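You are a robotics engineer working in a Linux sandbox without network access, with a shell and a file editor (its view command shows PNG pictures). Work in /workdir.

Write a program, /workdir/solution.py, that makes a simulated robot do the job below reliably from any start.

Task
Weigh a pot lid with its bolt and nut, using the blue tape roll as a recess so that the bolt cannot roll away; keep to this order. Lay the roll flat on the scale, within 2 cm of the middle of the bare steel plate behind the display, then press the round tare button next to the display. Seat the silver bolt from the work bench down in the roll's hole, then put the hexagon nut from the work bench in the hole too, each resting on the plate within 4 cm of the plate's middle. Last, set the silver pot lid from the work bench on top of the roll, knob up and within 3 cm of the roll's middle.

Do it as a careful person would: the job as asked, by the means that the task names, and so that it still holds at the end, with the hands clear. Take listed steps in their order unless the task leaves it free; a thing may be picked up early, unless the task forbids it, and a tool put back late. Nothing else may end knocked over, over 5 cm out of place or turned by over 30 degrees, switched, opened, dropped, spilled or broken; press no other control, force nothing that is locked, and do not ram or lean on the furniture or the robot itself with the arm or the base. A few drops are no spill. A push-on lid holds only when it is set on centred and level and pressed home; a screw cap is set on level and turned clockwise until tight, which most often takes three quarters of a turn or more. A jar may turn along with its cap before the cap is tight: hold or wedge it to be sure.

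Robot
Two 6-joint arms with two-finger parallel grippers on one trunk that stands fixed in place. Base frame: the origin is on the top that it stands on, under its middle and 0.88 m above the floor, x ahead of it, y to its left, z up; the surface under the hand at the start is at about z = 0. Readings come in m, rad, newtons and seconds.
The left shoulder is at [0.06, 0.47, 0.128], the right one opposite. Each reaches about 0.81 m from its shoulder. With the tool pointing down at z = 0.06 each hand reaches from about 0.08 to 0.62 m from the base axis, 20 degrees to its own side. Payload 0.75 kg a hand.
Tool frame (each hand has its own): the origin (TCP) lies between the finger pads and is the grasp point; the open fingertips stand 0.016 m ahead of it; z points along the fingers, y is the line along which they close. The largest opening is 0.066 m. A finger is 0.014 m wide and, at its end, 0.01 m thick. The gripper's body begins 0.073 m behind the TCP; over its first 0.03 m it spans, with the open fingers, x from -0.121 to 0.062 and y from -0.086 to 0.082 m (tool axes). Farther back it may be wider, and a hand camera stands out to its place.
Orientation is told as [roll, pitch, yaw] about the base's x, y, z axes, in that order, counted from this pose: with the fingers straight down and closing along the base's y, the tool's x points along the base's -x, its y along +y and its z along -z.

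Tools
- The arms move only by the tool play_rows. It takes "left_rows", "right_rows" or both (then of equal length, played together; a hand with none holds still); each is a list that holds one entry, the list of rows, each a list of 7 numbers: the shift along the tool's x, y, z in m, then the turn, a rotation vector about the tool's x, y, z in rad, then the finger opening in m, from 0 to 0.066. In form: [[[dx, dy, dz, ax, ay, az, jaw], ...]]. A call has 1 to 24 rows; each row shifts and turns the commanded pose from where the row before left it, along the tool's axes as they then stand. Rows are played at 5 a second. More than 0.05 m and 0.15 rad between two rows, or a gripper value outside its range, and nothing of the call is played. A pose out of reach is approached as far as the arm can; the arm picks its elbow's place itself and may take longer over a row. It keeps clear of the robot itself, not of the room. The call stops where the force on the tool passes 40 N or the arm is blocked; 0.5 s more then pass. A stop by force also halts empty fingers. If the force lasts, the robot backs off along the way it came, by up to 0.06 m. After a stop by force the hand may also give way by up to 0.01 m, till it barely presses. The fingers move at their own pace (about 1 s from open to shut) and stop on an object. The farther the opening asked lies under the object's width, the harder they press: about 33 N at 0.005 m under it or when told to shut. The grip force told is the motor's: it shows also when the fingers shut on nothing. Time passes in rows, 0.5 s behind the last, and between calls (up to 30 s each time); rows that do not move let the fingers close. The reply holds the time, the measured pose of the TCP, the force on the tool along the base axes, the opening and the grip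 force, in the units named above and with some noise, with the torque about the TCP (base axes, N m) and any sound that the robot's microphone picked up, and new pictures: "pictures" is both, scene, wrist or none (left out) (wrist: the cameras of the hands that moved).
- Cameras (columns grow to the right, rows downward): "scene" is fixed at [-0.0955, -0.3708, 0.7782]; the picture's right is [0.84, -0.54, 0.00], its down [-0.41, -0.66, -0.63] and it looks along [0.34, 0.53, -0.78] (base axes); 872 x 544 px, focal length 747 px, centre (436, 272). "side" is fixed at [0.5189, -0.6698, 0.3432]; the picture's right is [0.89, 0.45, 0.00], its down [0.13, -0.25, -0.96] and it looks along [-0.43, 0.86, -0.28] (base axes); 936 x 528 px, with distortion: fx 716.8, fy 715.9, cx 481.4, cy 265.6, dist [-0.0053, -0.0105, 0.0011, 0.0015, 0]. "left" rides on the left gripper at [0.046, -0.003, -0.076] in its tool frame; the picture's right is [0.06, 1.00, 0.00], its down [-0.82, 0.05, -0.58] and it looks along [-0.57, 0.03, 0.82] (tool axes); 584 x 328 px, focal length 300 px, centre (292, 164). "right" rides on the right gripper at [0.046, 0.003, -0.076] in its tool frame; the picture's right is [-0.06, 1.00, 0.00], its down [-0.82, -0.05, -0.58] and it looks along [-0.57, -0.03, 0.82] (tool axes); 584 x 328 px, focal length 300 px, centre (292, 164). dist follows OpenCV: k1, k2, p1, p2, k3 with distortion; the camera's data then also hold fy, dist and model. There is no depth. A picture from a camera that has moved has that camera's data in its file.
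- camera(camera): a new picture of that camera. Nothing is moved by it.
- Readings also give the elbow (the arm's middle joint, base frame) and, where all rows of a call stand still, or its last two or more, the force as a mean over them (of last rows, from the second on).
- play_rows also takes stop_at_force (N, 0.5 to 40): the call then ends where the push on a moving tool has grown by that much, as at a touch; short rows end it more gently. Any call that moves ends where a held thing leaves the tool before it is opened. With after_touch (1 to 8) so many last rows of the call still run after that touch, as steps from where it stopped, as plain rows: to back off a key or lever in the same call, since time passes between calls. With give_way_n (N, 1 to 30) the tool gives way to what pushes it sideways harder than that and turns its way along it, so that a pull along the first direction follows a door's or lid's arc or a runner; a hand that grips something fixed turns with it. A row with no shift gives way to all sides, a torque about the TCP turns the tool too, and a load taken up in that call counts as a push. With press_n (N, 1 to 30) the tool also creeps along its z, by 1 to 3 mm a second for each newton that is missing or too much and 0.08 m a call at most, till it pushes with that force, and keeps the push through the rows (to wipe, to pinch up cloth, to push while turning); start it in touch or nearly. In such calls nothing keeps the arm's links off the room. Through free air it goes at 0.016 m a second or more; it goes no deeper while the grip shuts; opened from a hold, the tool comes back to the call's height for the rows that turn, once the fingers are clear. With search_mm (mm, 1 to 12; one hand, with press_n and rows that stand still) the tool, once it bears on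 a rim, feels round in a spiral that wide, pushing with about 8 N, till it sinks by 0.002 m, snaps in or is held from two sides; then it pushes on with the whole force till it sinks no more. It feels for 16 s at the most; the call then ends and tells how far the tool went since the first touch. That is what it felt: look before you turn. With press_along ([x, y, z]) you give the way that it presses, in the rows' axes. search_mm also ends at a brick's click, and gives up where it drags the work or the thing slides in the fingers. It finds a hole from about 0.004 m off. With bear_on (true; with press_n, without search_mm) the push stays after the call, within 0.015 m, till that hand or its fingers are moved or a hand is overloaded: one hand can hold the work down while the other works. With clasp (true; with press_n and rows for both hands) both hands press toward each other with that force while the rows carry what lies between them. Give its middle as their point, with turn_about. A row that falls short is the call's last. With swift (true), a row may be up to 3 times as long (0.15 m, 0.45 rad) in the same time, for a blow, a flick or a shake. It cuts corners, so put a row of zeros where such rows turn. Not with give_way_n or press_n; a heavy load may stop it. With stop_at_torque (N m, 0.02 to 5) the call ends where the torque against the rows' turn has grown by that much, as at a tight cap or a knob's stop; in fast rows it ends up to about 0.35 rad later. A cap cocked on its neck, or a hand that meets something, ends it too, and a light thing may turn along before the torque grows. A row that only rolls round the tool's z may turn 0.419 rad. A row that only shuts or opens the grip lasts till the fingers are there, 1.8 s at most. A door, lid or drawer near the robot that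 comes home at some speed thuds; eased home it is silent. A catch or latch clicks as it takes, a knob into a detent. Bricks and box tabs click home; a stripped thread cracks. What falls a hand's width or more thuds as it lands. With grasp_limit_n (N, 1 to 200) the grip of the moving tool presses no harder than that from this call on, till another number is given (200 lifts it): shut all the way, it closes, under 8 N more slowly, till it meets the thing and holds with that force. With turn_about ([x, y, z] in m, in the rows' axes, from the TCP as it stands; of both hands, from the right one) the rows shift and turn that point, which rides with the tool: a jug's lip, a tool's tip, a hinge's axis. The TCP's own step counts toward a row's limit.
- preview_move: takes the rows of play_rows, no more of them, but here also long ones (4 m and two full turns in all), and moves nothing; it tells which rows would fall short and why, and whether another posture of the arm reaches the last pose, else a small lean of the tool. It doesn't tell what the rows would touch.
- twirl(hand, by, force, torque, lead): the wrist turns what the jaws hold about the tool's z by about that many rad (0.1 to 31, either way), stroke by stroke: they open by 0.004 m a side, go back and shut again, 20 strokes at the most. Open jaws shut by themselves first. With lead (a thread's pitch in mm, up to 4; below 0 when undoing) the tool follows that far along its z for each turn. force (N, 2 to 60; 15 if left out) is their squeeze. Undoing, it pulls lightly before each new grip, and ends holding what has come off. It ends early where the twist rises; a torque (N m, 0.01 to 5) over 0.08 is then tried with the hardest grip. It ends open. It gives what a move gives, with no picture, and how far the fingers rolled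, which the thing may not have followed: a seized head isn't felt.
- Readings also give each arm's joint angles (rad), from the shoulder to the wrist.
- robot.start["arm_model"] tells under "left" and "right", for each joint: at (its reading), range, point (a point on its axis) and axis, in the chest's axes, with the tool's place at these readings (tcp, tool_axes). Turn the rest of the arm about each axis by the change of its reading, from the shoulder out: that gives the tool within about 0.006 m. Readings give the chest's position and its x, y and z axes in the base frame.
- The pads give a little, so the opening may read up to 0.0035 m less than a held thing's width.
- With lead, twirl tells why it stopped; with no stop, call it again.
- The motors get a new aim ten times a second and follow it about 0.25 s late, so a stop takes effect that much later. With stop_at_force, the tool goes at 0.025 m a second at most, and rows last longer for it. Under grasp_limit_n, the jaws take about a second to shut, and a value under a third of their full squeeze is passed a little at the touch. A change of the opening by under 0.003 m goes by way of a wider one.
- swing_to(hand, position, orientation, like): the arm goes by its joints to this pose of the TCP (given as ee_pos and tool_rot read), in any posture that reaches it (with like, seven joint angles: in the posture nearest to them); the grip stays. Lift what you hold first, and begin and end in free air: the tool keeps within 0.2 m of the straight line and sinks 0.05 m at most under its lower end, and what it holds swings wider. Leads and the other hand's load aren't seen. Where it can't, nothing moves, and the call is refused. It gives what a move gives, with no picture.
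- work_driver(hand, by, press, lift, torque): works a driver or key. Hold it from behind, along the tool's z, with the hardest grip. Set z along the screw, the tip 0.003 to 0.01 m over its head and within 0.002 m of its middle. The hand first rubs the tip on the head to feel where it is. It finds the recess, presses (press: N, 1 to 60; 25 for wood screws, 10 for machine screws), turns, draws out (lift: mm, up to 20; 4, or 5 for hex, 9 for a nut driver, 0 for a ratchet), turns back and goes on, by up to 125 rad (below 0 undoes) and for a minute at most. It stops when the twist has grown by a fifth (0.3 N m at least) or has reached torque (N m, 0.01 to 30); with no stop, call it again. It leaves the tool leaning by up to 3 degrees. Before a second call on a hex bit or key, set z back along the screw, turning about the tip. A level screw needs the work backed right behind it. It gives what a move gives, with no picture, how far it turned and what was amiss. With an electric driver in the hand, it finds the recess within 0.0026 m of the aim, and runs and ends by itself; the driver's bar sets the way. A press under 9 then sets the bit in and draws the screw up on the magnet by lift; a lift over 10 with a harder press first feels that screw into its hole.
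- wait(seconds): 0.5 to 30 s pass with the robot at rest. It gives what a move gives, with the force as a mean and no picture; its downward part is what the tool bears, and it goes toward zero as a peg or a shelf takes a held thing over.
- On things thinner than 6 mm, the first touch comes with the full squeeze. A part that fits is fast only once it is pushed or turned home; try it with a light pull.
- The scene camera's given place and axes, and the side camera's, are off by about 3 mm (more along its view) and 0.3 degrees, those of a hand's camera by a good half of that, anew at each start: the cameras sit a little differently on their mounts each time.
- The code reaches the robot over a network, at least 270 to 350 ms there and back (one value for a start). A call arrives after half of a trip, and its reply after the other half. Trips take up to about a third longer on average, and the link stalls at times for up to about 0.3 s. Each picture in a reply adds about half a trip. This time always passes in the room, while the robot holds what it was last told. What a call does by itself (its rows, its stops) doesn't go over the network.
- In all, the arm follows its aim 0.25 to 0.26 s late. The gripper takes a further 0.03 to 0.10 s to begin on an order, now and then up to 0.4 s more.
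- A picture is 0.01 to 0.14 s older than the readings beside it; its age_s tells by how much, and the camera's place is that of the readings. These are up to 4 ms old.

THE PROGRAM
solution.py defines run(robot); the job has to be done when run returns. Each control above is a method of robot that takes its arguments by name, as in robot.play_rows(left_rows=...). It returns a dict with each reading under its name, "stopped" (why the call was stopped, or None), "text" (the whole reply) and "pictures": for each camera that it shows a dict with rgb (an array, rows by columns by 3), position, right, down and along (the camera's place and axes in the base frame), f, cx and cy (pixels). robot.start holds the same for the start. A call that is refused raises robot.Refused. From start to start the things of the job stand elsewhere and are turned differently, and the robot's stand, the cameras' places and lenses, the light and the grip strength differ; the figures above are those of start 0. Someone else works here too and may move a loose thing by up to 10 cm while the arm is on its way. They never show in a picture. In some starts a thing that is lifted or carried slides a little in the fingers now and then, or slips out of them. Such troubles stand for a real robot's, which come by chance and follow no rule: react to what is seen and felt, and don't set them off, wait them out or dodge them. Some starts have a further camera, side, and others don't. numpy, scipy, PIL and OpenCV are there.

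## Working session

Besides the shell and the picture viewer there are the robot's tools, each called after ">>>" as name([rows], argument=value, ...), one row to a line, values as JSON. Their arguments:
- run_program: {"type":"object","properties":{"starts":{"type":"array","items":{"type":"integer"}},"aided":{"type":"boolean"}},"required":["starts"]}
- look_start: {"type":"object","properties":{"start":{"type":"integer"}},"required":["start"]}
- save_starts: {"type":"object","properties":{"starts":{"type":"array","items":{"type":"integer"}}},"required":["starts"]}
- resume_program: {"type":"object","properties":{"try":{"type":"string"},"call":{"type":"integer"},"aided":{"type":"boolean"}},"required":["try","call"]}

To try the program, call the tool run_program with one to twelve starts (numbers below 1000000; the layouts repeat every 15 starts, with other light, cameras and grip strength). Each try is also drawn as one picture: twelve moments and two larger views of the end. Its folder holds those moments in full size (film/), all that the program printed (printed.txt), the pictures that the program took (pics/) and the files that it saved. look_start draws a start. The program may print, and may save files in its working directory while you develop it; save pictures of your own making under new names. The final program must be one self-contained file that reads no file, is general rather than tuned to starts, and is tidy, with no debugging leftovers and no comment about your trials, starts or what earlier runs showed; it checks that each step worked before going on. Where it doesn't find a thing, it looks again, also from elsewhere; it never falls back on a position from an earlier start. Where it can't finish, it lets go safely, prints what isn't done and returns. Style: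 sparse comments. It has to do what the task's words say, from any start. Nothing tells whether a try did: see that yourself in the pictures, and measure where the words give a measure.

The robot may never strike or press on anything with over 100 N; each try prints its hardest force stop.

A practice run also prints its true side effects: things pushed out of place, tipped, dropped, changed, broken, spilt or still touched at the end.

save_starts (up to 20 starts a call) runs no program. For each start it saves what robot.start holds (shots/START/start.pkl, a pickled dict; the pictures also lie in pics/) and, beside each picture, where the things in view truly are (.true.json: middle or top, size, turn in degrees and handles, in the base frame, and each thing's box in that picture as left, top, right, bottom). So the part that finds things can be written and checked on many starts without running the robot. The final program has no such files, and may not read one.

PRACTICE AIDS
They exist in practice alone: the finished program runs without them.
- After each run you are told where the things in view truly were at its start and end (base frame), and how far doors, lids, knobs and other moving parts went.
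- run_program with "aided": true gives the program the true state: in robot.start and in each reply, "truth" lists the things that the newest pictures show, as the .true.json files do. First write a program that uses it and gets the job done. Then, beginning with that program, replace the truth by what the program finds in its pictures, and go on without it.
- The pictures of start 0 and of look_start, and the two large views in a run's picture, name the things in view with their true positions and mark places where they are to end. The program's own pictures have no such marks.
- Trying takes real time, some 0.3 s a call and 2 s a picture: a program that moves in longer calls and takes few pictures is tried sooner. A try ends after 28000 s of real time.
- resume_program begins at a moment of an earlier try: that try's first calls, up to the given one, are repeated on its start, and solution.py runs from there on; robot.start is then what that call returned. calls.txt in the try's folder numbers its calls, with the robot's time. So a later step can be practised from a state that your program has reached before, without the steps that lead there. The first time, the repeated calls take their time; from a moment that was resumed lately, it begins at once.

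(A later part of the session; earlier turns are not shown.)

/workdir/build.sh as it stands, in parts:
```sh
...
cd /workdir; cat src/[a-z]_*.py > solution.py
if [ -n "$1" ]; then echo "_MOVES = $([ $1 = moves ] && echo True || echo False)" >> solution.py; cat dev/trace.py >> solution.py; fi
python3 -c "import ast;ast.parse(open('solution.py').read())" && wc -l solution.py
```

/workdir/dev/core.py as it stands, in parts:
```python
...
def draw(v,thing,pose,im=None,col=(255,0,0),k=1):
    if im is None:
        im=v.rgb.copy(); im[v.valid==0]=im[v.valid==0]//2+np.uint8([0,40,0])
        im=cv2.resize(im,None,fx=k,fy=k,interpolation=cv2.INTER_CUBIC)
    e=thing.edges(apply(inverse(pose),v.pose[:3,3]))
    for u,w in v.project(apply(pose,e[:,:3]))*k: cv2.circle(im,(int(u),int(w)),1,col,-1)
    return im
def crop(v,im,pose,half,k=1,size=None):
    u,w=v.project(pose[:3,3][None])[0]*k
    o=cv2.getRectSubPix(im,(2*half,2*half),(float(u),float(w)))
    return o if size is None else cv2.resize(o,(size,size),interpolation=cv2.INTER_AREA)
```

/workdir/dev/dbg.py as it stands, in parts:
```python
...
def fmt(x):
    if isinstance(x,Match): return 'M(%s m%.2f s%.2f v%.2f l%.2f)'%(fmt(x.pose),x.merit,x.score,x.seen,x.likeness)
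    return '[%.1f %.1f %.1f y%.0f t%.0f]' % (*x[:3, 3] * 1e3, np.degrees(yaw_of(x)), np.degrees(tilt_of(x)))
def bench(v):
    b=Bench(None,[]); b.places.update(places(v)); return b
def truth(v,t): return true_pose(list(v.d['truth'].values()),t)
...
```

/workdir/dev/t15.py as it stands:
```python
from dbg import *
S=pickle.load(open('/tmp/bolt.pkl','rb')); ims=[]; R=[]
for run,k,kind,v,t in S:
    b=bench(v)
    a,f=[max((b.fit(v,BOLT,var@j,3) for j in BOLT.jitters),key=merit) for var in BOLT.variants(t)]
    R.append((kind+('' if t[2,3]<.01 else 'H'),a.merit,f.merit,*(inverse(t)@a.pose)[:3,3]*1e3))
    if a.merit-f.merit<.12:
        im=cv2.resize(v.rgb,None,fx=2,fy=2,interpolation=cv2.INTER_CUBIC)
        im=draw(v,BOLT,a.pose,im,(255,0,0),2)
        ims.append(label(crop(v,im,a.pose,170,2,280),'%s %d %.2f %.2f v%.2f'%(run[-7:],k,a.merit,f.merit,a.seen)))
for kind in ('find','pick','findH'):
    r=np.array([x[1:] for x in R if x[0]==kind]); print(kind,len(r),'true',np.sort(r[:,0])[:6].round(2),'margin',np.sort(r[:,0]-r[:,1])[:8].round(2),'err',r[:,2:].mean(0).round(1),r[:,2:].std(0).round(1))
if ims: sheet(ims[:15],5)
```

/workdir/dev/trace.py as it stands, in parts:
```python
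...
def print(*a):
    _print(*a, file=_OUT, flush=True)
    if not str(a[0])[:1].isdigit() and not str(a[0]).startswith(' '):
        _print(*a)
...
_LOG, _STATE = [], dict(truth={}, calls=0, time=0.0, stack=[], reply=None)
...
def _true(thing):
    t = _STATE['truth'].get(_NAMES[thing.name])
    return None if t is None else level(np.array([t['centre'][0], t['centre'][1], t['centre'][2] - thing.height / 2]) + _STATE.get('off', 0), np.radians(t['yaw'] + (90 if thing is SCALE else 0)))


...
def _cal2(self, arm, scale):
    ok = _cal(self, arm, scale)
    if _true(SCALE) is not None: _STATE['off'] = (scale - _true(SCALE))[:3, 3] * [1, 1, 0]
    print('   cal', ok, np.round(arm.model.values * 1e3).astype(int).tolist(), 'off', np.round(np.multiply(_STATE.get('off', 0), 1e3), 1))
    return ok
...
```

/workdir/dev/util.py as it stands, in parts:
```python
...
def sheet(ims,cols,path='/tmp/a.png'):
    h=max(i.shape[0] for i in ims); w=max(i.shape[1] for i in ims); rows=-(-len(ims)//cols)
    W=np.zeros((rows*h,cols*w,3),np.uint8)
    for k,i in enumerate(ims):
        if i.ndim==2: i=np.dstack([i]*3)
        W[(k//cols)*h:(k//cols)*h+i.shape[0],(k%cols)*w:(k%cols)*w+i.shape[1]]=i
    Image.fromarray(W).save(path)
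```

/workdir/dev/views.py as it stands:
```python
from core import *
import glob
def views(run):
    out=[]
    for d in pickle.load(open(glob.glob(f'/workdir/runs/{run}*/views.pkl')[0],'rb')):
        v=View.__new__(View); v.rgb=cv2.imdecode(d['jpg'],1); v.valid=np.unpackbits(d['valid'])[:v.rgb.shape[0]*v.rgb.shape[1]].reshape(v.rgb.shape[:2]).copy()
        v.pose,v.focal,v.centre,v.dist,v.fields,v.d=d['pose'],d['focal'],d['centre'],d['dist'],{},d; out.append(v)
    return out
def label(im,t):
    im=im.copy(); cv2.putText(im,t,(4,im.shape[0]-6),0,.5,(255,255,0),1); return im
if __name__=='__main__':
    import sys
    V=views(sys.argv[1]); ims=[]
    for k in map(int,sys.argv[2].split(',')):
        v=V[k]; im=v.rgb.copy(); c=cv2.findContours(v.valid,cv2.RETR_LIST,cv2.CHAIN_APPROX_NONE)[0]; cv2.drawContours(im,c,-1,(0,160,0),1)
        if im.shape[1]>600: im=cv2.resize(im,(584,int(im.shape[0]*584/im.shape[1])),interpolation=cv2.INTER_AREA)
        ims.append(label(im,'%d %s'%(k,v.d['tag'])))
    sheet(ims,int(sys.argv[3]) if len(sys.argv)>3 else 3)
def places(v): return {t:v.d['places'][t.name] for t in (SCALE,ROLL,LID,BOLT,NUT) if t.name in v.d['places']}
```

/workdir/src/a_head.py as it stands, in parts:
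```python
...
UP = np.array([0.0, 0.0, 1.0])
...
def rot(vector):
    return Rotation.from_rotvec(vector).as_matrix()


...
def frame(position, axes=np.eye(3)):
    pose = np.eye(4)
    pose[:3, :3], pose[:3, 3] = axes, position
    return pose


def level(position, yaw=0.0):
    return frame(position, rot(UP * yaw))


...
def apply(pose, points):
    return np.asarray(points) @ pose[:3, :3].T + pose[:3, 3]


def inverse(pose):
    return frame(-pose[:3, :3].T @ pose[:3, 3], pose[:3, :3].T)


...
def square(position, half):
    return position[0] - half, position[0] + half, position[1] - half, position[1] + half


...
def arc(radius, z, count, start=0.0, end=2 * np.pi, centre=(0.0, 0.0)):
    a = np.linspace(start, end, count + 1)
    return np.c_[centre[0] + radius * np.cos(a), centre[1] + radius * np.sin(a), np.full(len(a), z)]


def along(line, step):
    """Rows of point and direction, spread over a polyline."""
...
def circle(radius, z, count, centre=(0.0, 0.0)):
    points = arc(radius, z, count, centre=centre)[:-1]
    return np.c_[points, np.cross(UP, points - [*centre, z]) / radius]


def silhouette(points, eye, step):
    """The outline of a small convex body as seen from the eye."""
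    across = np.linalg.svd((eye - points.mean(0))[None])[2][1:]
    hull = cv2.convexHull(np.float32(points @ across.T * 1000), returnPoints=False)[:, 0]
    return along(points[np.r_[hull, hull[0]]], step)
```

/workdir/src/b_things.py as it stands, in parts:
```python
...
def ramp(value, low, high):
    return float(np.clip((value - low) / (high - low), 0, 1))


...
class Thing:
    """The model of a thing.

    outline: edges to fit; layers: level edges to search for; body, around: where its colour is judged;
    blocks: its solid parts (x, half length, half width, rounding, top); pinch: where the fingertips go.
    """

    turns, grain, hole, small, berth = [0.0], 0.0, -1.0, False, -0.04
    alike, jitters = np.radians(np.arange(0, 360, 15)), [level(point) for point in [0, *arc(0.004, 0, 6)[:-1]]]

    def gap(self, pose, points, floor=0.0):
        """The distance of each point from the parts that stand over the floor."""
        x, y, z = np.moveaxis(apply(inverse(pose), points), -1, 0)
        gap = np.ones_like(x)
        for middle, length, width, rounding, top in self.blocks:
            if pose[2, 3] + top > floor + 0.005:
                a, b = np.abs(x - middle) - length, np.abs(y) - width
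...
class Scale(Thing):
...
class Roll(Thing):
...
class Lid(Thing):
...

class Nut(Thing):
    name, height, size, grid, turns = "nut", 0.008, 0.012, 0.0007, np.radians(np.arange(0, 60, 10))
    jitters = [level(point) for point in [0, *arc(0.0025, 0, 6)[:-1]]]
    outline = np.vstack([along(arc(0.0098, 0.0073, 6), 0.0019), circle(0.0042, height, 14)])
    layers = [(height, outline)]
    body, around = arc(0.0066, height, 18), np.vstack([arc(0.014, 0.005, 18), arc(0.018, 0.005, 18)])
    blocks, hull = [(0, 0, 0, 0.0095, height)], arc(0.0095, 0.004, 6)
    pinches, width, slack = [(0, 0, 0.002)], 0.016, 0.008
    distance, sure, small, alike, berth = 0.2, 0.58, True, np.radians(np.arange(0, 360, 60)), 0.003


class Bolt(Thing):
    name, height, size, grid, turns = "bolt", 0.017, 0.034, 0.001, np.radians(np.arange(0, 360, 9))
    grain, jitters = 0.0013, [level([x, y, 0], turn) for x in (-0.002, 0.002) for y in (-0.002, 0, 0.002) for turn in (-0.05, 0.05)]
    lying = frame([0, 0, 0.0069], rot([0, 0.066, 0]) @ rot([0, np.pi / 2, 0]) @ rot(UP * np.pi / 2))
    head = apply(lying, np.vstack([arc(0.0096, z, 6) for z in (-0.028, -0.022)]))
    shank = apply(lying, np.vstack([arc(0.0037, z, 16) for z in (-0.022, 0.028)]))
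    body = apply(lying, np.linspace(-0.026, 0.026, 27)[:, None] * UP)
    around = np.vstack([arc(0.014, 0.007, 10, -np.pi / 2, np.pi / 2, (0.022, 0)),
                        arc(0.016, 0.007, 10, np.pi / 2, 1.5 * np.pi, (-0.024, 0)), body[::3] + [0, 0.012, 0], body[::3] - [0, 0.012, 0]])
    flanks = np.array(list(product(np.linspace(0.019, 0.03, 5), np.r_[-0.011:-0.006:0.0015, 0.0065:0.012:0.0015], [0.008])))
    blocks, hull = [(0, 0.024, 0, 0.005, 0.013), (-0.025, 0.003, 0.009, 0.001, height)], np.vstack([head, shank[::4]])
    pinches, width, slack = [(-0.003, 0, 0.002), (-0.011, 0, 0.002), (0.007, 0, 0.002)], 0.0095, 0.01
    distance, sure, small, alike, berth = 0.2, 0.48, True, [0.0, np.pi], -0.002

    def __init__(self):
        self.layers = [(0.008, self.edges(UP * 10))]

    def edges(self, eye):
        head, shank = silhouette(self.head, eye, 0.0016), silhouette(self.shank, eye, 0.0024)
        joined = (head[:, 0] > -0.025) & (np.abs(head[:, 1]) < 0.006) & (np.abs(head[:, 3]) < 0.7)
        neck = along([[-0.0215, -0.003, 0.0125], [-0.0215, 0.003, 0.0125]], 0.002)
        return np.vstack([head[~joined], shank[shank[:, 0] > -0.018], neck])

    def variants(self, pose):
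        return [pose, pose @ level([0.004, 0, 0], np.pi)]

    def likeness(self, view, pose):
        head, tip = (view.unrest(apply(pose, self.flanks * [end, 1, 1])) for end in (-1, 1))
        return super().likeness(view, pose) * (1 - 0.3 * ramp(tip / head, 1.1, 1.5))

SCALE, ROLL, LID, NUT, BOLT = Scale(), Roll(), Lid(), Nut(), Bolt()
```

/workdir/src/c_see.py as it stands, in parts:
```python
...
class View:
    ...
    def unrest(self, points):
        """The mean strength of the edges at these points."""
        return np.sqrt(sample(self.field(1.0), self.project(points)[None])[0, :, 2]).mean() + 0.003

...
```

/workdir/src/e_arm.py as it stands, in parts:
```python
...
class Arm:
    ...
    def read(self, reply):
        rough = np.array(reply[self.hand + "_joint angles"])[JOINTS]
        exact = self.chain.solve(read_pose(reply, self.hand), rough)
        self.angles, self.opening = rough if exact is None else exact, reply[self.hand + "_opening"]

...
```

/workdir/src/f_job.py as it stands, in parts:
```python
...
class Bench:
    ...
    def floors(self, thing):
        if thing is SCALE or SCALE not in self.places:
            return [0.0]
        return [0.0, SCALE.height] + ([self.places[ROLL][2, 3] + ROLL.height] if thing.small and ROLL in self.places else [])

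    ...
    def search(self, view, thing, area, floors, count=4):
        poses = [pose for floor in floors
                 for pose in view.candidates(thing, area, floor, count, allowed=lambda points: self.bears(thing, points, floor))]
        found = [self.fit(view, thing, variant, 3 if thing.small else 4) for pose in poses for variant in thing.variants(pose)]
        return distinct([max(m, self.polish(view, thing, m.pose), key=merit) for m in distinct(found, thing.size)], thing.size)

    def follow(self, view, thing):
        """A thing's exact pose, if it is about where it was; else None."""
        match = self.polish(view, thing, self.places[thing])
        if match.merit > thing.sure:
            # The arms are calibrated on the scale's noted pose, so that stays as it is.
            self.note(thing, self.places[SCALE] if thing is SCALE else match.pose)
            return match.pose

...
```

```bash
cd /workdir/dev; cat > t17.py <<'E'
from dbg import *
import sys,re
# first view after each drop, cropped about the true thing
ims=[]
for run in sys.argv[1:]:
    V=views(run); last=0
    for l in open(glob.glob(f'/workdir/runs/{run}*/trace.txt')[0]):
        m=re.match(r'(\d+) ',l)
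        if m: last=int(m.group(1))
        m=re.match(r'DROP (\w+) at (\d+)',l) or re.match(r'(\w+): it (slipped)',l)
        if m:
            t={x.name:x for x in (ROLL,BOLT,NUT,LID)}[m.group(1)]
            k=[k for k,v in enumerate(V) if v.d['call']>last+2 and v.d['hand'] and 'find:'+t.name in v.d['tag']]
            if not k: continue
            v=V[k[0]]; tr=v.d['truth'][NAMES[t.name]]; p=frame(tr['centre']+v.d['off'])
            half=int(max(t.size*1.35,.035)*300/np.linalg.norm((p-v.pose)[:3,3]))
            im=cv2.resize(v.rgb,None,fx=3,fy=3,interpolation=cv2.INTER_CUBIC)
            ims.append(label(crop(v,im,p,half*3,3,190),'%s V%d %s t%d'%(run.split('start')[1],k[0],m.group(2),tr['tilt'])))
sheet(ims,7)
E
python3 t17.py 012_start5 012_start7 012_start13 012_start16; grep -h SLIDE ../runs/012*/trace.txt | head -20
```

```text
   SLIDE 58 masking tape [ -6.8 -49.5   7.7  10. ] [ -7.6 -49.8   7.1   1. ] o17.3
   SLIDE 121 bolt [-9.2 -4.   9.8  1. ] [-9.3  1.3 10.9  3. ] o8.4
   SLIDE 162 bolt [ 10.1  -6.2  10.3 119. ] [  2.    3.2  12.3 119. ] o8.2
   SLIDE 224 nut [-8.1  4.4 16.7  0. ] [-0.6  9.7 15.2  1. ] o15.3
   SLIDE 130 bolt [-6.7 -4.3 10.6  0. ] [-2.4  6.8 11.2  2. ] o8.2
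   SLIDE 160 bolt [-5.3  5.9 10.9 61. ] [-11.9   9.   11.3  61. ] o8.4
   SLIDE 209 nut [ 5.2 -4.7 16.6  0. ] [ 7.7 -0.8 16.3  3. ] o15.0
   SLIDE 228 nut [ 4.8  4.8 14.   1. ] [ 6.5  1.4 13.9  1. ] o15.4
   SLIDE 59 masking tape [ -4.5 -52.8   7.4  13. ] [ -5.3 -51.8   7.3   1. ] o17.1
   SLIDE 237 metal lid [-1.5  0.9 28.   0. ] [ 2.8  5.4 26.4  1. ] o37.6
   SLIDE 286 metal lid [ 1.   5.6 27.2 21. ] [ 0.9  5.8 27.2  1. ] o37.3
   SLIDE 64 masking tape [ -2.  -52.4  10.3  13. ] [ -5.3 -50.2   8.7   0. ] o17.4
   SLIDE 126 bolt [ 1.  -6.3  9.9  1. ] [-2.9  3.7  9.9  1. ] o8.4
```

View /tmp/a.png

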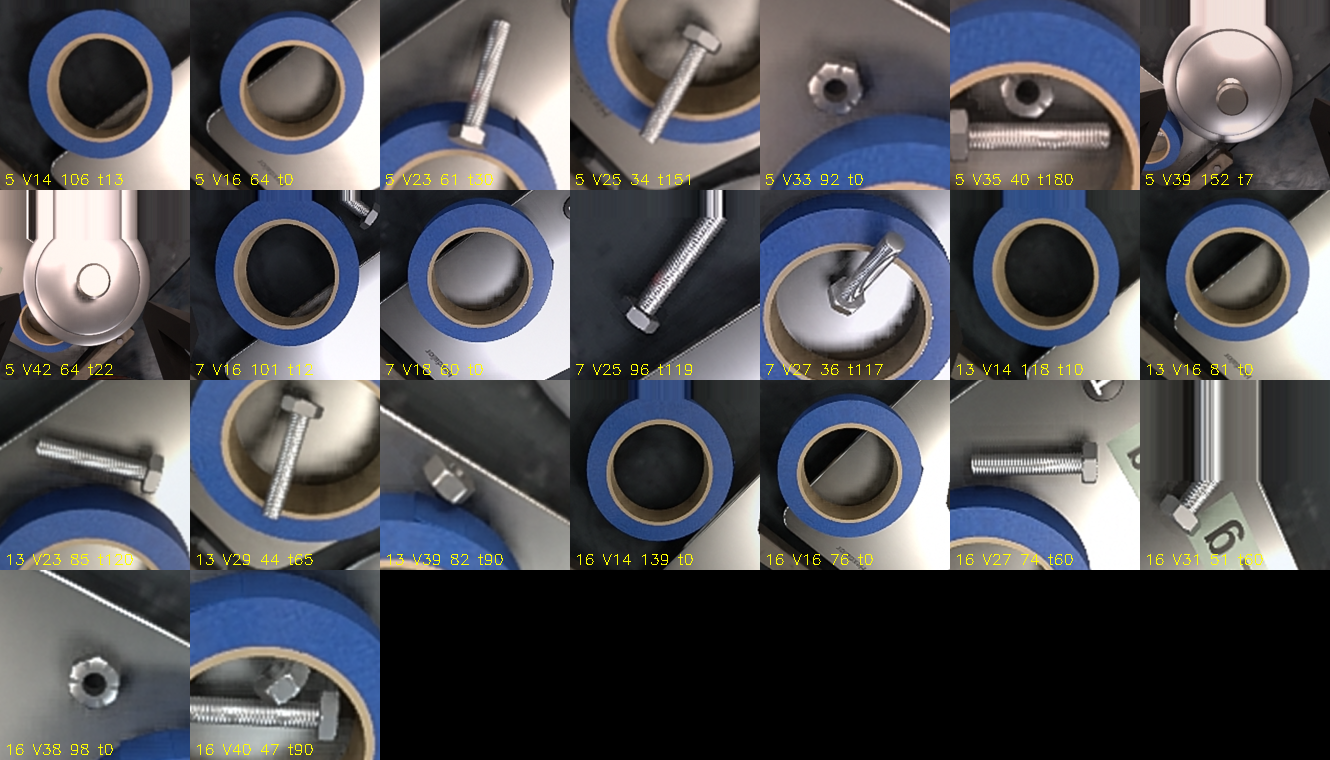

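```bash
cd /workdir
python3 - <<'E'
s=open('src/b_things.py').read()
old=s[s.index("class Nut(Thing)"):]
new='''class Nut(Thing):
    name, height, size, grid, turns = "nut", 0.008, 0.012, 0.0007, np.radians(np.arange(0, 60, 10))
    jitters = [level(point) for point in [0, *arc(0.0025, 0, 6)[:-1]]]
    outline = np.vstack([along(arc(0.0098, 0.0073, 6), 0.0019), circle(0.0042, height, 14)])
    layers = [(height, outline)]
    body, around = arc(0.0066, height, 18), np.vstack([arc(0.014, 0.005, 18), arc(0.018, 0.005, 18)])
    blocks, hull = [(0, 0, 0, 0.0095, height)], arc(0.0095, 0.004, 6)
    pinches, width, slack = [(0, 0, 0.002)], 0.016, 0.008
    distance, sure, small, alike, berth = 0.2, 0.58, True, np.radians(np.arange(0, 360, 60)), 0.003


class NutOnEdge(Nut):
    height, turns, alike, odd = 0.016, np.radians(np.arange(0, 180, 12)), [0.0, np.pi], True
    hull = np.vstack([arc(0.0093, y, 6)[:, [0, 2, 1]] for y in (-0.0038, 0.0038)]) + 0.008 * UP
    crest = along(hull[[1, 2, 9, 8, 1]], 0.0015)
    layers = [(height, crest), (0.01, silhouette(hull, UP, 0.0015))]
    body = np.array(list(product([-0.003, 0, 0.003], [-0.002, 0, 0.002], [height])))
    pinches, width = [(0, 0, 0.004)], 0.008

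    def edges(self, eye):
        return np.vstack([silhouette(self.hull, eye, 0.0015), self.crest])


class Bolt(Thing):
    """It lies along x with its head behind; at a pitch of its own, one end is propped up."""

    name, height, size, grid, turns = "bolt", 0.017, 0.034, 0.001, np.radians(np.arange(0, 360, 9))
    jitters = [level([x, y, 0], turn) for x, y, turn in product((-0.002, 0.002), (-0.002, 0, 0.002), (-0.05, 0.05))]
    head = np.vstack([arc(0.0096, x, 6)[:, [2, 0, 1]] for x in (-0.028, -0.022)])
    shank = np.vstack([arc(0.0037, x, 16)[:, [2, 0, 1]] for x in (-0.022, 0.028)])
    neck = along([[-0.0215, -0.003, 0.0042], [-0.0215, 0.003, 0.0042]], 0.002)
    flanks = np.array(list(product(np.linspace(0.019, 0.03, 5), np.r_[-0.011:-0.006:0.0015, 0.0065:0.012:0.0015], [0.001])))
    blocks = [(0, 0.024, 0, 0.005, 0.013), (-0.025, 0.003, 0.009, 0.001, height)]
    width, slack, grain = 0.0095, 0.01, 0.0013
    distance, sure, small, alike, berth = 0.2, 0.48, True, [0.0, np.pi], -0.002

    def __init__(self, pitch=0.066):
        self.odd = self.propped = abs(pitch) > 0.1
        middle = max(0.028 * np.sin(pitch) + 0.005 * np.cos(pitch), -0.028 * np.sin(pitch) + 0.0085 * np.cos(pitch))
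        self.axis = frame(UP * middle, rot([0, pitch, 0]))
        self.body = apply(self.axis, np.linspace(-0.026, 0.026, 27)[:, None] * [1, 0, 0])
        ends = [arc(0.014, 0, 10, -np.pi / 2, np.pi / 2, (0.022, 0)), arc(0.016, 0, 10, np.pi / 2, 1.5 * np.pi, (-0.024, 0))]
        self.around = np.vstack([apply(self.axis, np.vstack(ends)), self.body[::3] + [0, 0.012, 0], self.body[::3] - [0, 0.012, 0]])
        self.hull = apply(self.axis, np.vstack([self.head, self.shank[::4]]))
        self.pinches = [apply(self.axis, [x, 0, 0]) - 0.005 * UP for x in (-0.003, -0.011, 0.007, 0.016)]
        edges = self.edges(UP * 10)
        parts = np.array_split(edges[edges[:, 2].argsort()], 3 if self.propped else 1)
        self.layers = [(part[:, 2].mean() + 0.001, part) for part in parts]

    def edges(self, eye):
        head, shank = (silhouette(part, apply(inverse(self.axis), eye), step) for part, step in ((self.head, 0.0016), (self.shank, 0.0024)))
        joined = (head[:, 0] > -0.025) & (np.abs(head[:, 1]) < 0.006) & (np.abs(head[:, 3]) < 0.7)
        edges = np.vstack([head[~joined], shank[shank[:, 0] > -0.018], self.neck])
        return np.c_[apply(self.axis, edges[:, :3]), edges[:, 3:] @ self.axis[:3, :3].T]

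    def variants(self, pose):
        return [pose] if self.propped else [pose, pose @ level([0.004, 0, 0], np.pi)]

    def likeness(self, view, pose):
        head, tip = (view.unrest(apply(pose @ self.axis, self.flanks * [end, 1, 1])) for end in (-1, 1))
        return super().likeness(view, pose) * (1 - 0.3 * ramp(tip / head, 1.1, 1.5) * (not self.propped))


SCALE, ROLL, LID, NUT, BOLT = Scale(), Roll(), Lid(), Nut(), Bolt()
# The postures in which each thing may come to lie.
SHAPES = {"scale": [SCALE], "roll": [ROLL], "lid": [LID], "nut": [NUT, NutOnEdge()],
          "bolt": [BOLT] + [Bolt(pitch) for pitch in np.radians([-60, -46, -33, -21, 23, 35])]}
'''
s=s.replace(old,new)
s=s.replace('''    turns, grain, hole, small, berth = [0.0], 0.0, -1.0, False, -0.04
''','''    turns, grain, hole, berth = [0.0], 0.0, -1.0, -0.04
    small = odd = propped = False
''')
open('src/b_things.py','w').write(s)
s=open('dev/trace.py').read()
s=s.replace("    if _true(SCALE) is not None: _STATE['off'] =","    _STATE['off'] = 0\n    if _true(SCALE) is not None: _STATE['off'] =")
open('dev/trace.py','w').write(s)
E
cd dev; python3 t15.py; cat > t18.py <<'E'
from dbg import *
import sys
ims=[]
def test(run,k,name):
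    v=views(run)[k]; b=bench(v); tr=v.d['truth'][name]
    off=(places(views(run)[5])[SCALE]-truth(views(run)[5],SCALE))[:3,3]*[1,1,0]; c=tr['centre']+off
    if name=='nut': b.seated=[BOLT]
    b.follow(v,ROLL); res=[]; t0=time.time()
    for j,sh in enumerate(SHAPES[name]):
        b.places.pop(SHAPES[name][0],None)
        f=b.search(v,sh,square(c,.06),[0.018] if j else b.floors(sh))
        if f: res.append((f[0].merit,j,sh,f[0]))
    res.sort(key=lambda r:-r[0])
    print(run,k,'true',(c*1e3).round(),tr['yaw'],' | '.join('%d m%.2f l%.1f %s'%(j,m.merit,m.likeness,fmt(m.pose)[:-4]) for _,j,sh,m in res[:3]),'%.1fs'%(time.time()-t0))
    im=cv2.resize(v.rgb,None,fx=3,fy=3,interpolation=cv2.INTER_CUBIC); im=draw(v,res[0][2],res[0][3].pose,im,(255,0,0),3)
    p=frame(c); half=int((.045 if name=='bolt' else .025)*300/np.linalg.norm((p-v.pose)[:3,3]))
    ims.append(label(crop(v,im,p,half*3,3,230),'%s V%d sh%d %.2f'%(run.split('start')[1],k,res[0][1],res[0][0])))
if __name__=='__main__':
  for run,ks,name in (('012_start5',(23,24,25,26,27,28),'bolt'),('012_start7',(27,28,29,30),'bolt'),('012_start13',(29,30,31,32),'bolt'),('012_start13',(39,40,41),'nut'),('012_start16',(40,41,42),'nut')):
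    for k in ks: test(run,k,name)
  sheet(ims,6)
E
python3 t18.py
```

```text
find 23 true [0.62 0.69 0.71 0.71 0.73 0.73] margin [0.02 0.04 0.07 0.1  0.1  0.11 0.13 0.2 ] err [ 0.3  1.3 -0.4] [1.4 1.5 0.4]
pick 23 true [0.33 0.36 0.36 0.36 0.36 0.42] margin [-0.2  -0.18 -0.18 -0.17 -0.17 -0.14 -0.04  0.28] err [ 0.4  1.5 -0.4] [1.7 1.6 0.3]
findH 10 true [0.58 0.58 0.59 0.6  0.65 0.65] margin [0.05 0.11 0.13 0.13 0.14 0.17 0.19 0.23] err [-0.7  0.3 -0.2] [1.9 0.4 0.5]
012_start5 23 true [265. -85.  40.] -144.0 5 m0.64 l0.8 [266.3 -82.9 17.1 y-140 | 6 m0.63 l0.7 [266.1 -84.4 19.2 y-142 | 2 m0.59 l0.8 [277.0 -75.8 17.9 y-132 6.0s
012_start5 24 true [265. -85.  40.] -144.0 6 m0.63 l0.8 [266.6 -84.8 17.6 y-143 | 3 m0.62 l0.9 [281.3 -73.5 18.6 y-142 | 4 m0.59 l0.8 [277.9 -76.1 20.1 y-142 5.2s
012_start5 25 true [338. -19.  39.] 23.0 4 m0.65 l0.8 [337.5 -16.3 17.6 y25 | 0 m0.59 l0.8 [345.8 -8.3 18.3 y31 | 6 m0.59 l0.9 [335.0 -18.1 18.1 y38 5.6s
012_start5 26 true [338. -19.  39.] 23.0 3 m0.77 l0.9 [336.0 -19.3 19.8 y22 | 4 m0.73 l0.9 [339.1 -17.6 17.3 y22 | 6 m0.63 l0.9 [350.5 -13.1 19.4 y-159 3.8s
012_start5 27 true [338. -19.  39.] 23.0 3 m0.67 l0.8 [337.3 -17.8 19.0 y22 | 4 m0.63 l0.8 [337.9 -16.1 18.0 y25 | 0 m0.62 l0.8 [338.3 -12.9 18.5 y31 4.2s
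012_start5 28 true [338. -19.  39.] 23.0 3 m0.76 l0.9 [336.6 -18.6 18.9 y22 | 4 m0.76 l0.9 [338.5 -17.6 18.2 y22 | 2 m0.64 l0.9 [335.8 -18.9 17.2 y22 3.6s
012_start7 27 true [293. -56.  40.] -145.0 3 m0.63 l0.7 [291.8 -51.8 17.9 y-152 | 4 m0.58 l0.7 [289.0 -51.3 18.5 y-157 | 1 m0.52 l0.7 [298.5 -59.9 18.2 y-135 4.5s
012_start7 28 true [293. -56.  40.] -145.0 4 m0.59 l0.7 [290.5 -54.2 17.0 y-153 | 6 m0.59 l1.0 [299.1 -50.6 17.1 y-160 | 3 m0.58 l0.7 [292.2 -53.9 17.3 y-152 4.2s
012_start7 29 true [293. -56.  40.] -145.0 3 m0.63 l0.7 [292.8 -52.2 18.1 y-152 | 2 m0.61 l0.7 [297.3 -52.3 18.5 y-145 | 4 m0.55 l0.7 [289.8 -51.7 18.6 y-158 4.6s
012_start7 30 true [293. -56.  40.] -145.0 3 m0.59 l0.7 [292.7 -54.6 18.3 y-149 | 4 m0.55 l0.7 [289.4 -51.0 18.9 y-161 | 0 m0.54 l0.7 [289.1 -44.7 18.3 y-171 5.0s
012_start13 29 true [333. -24.  38.] 42.0 4 m0.68 l0.8 [335.4 -23.7 18.3 y39 | 3 m0.67 l0.8 [334.2 -25.3 18.1 y37 | 2 m0.62 l1.0 [348.2 -13.8 18.8 y-132 4.8s
012_start13 30 true [333. -24.  38.] 42.0 3 m0.59 l0.7 [332.1 -26.7 17.7 y38 | 4 m0.58 l0.7 [334.4 -25.7 18.1 y36 | 2 m0.55 l0.7 [329.3 -27.9 19.8 y41 4.7s
012_start13 31 true [333. -24.  38.] 42.0 0 m0.76 l0.9 [337.1 -31.4 19.7 y23 | 5 m0.73 l0.9 [336.8 -26.6 18.6 y10 | 4 m0.69 l0.9 [335.6 -26.9 17.0 y36 4.9s
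012_start13 32 true [333. -24.  38.] 42.0 3 m0.73 l0.8 [335.7 -22.1 16.2 y40 | 4 m0.69 l0.8 [336.8 -21.5 19.2 y38 | 6 m0.63 l0.9 [339.9 -19.5 16.7 y-139 5.2s
012_start13 39 true [303.  40.  26.] -11.0 1 m0.61 l0.8 [303.2 40.2 18.1 y167 | 0 m0.40 l0.8 [305.5 41.1 17.6 y-2 0.7s
012_start13 40 true [303.  40.  26.] -11.0 1 m0.74 l0.9 [303.8 40.0 19.1 y168 | 0 m0.45 l0.7 [309.5 39.0 18.0 y5 0.8s
012_start13 41 true [303.  40.  26.] -11.0 1 m0.62 l0.9 [303.9 40.1 19.0 y-14 | 0 m0.43 l0.8 [305.0 40.9 18.0 y43 0.7s
012_start16 40 true [323. -57.  26.] -113.0 1 m0.47 l0.7 [324.3 -56.8 18.0 y68 | 0 m0.42 l0.7 [327.8 -55.3 18.6 y47 0.8s
012_start16 41 true [323. -57.  26.] -113.0 1 m0.48 l0.7 [325.6 -54.1 17.7 y133 | 0 m0.41 l0.7 [324.5 -59.0 18.6 y20 0.9s
012_start16 42 true [323. -57.  26.] -113.0 1 m0.51 l0.7 [324.4 -55.9 18.4 y64 | 0 m0.38 l0.7 [324.8 -58.1 17.6 y46 0.8s
```

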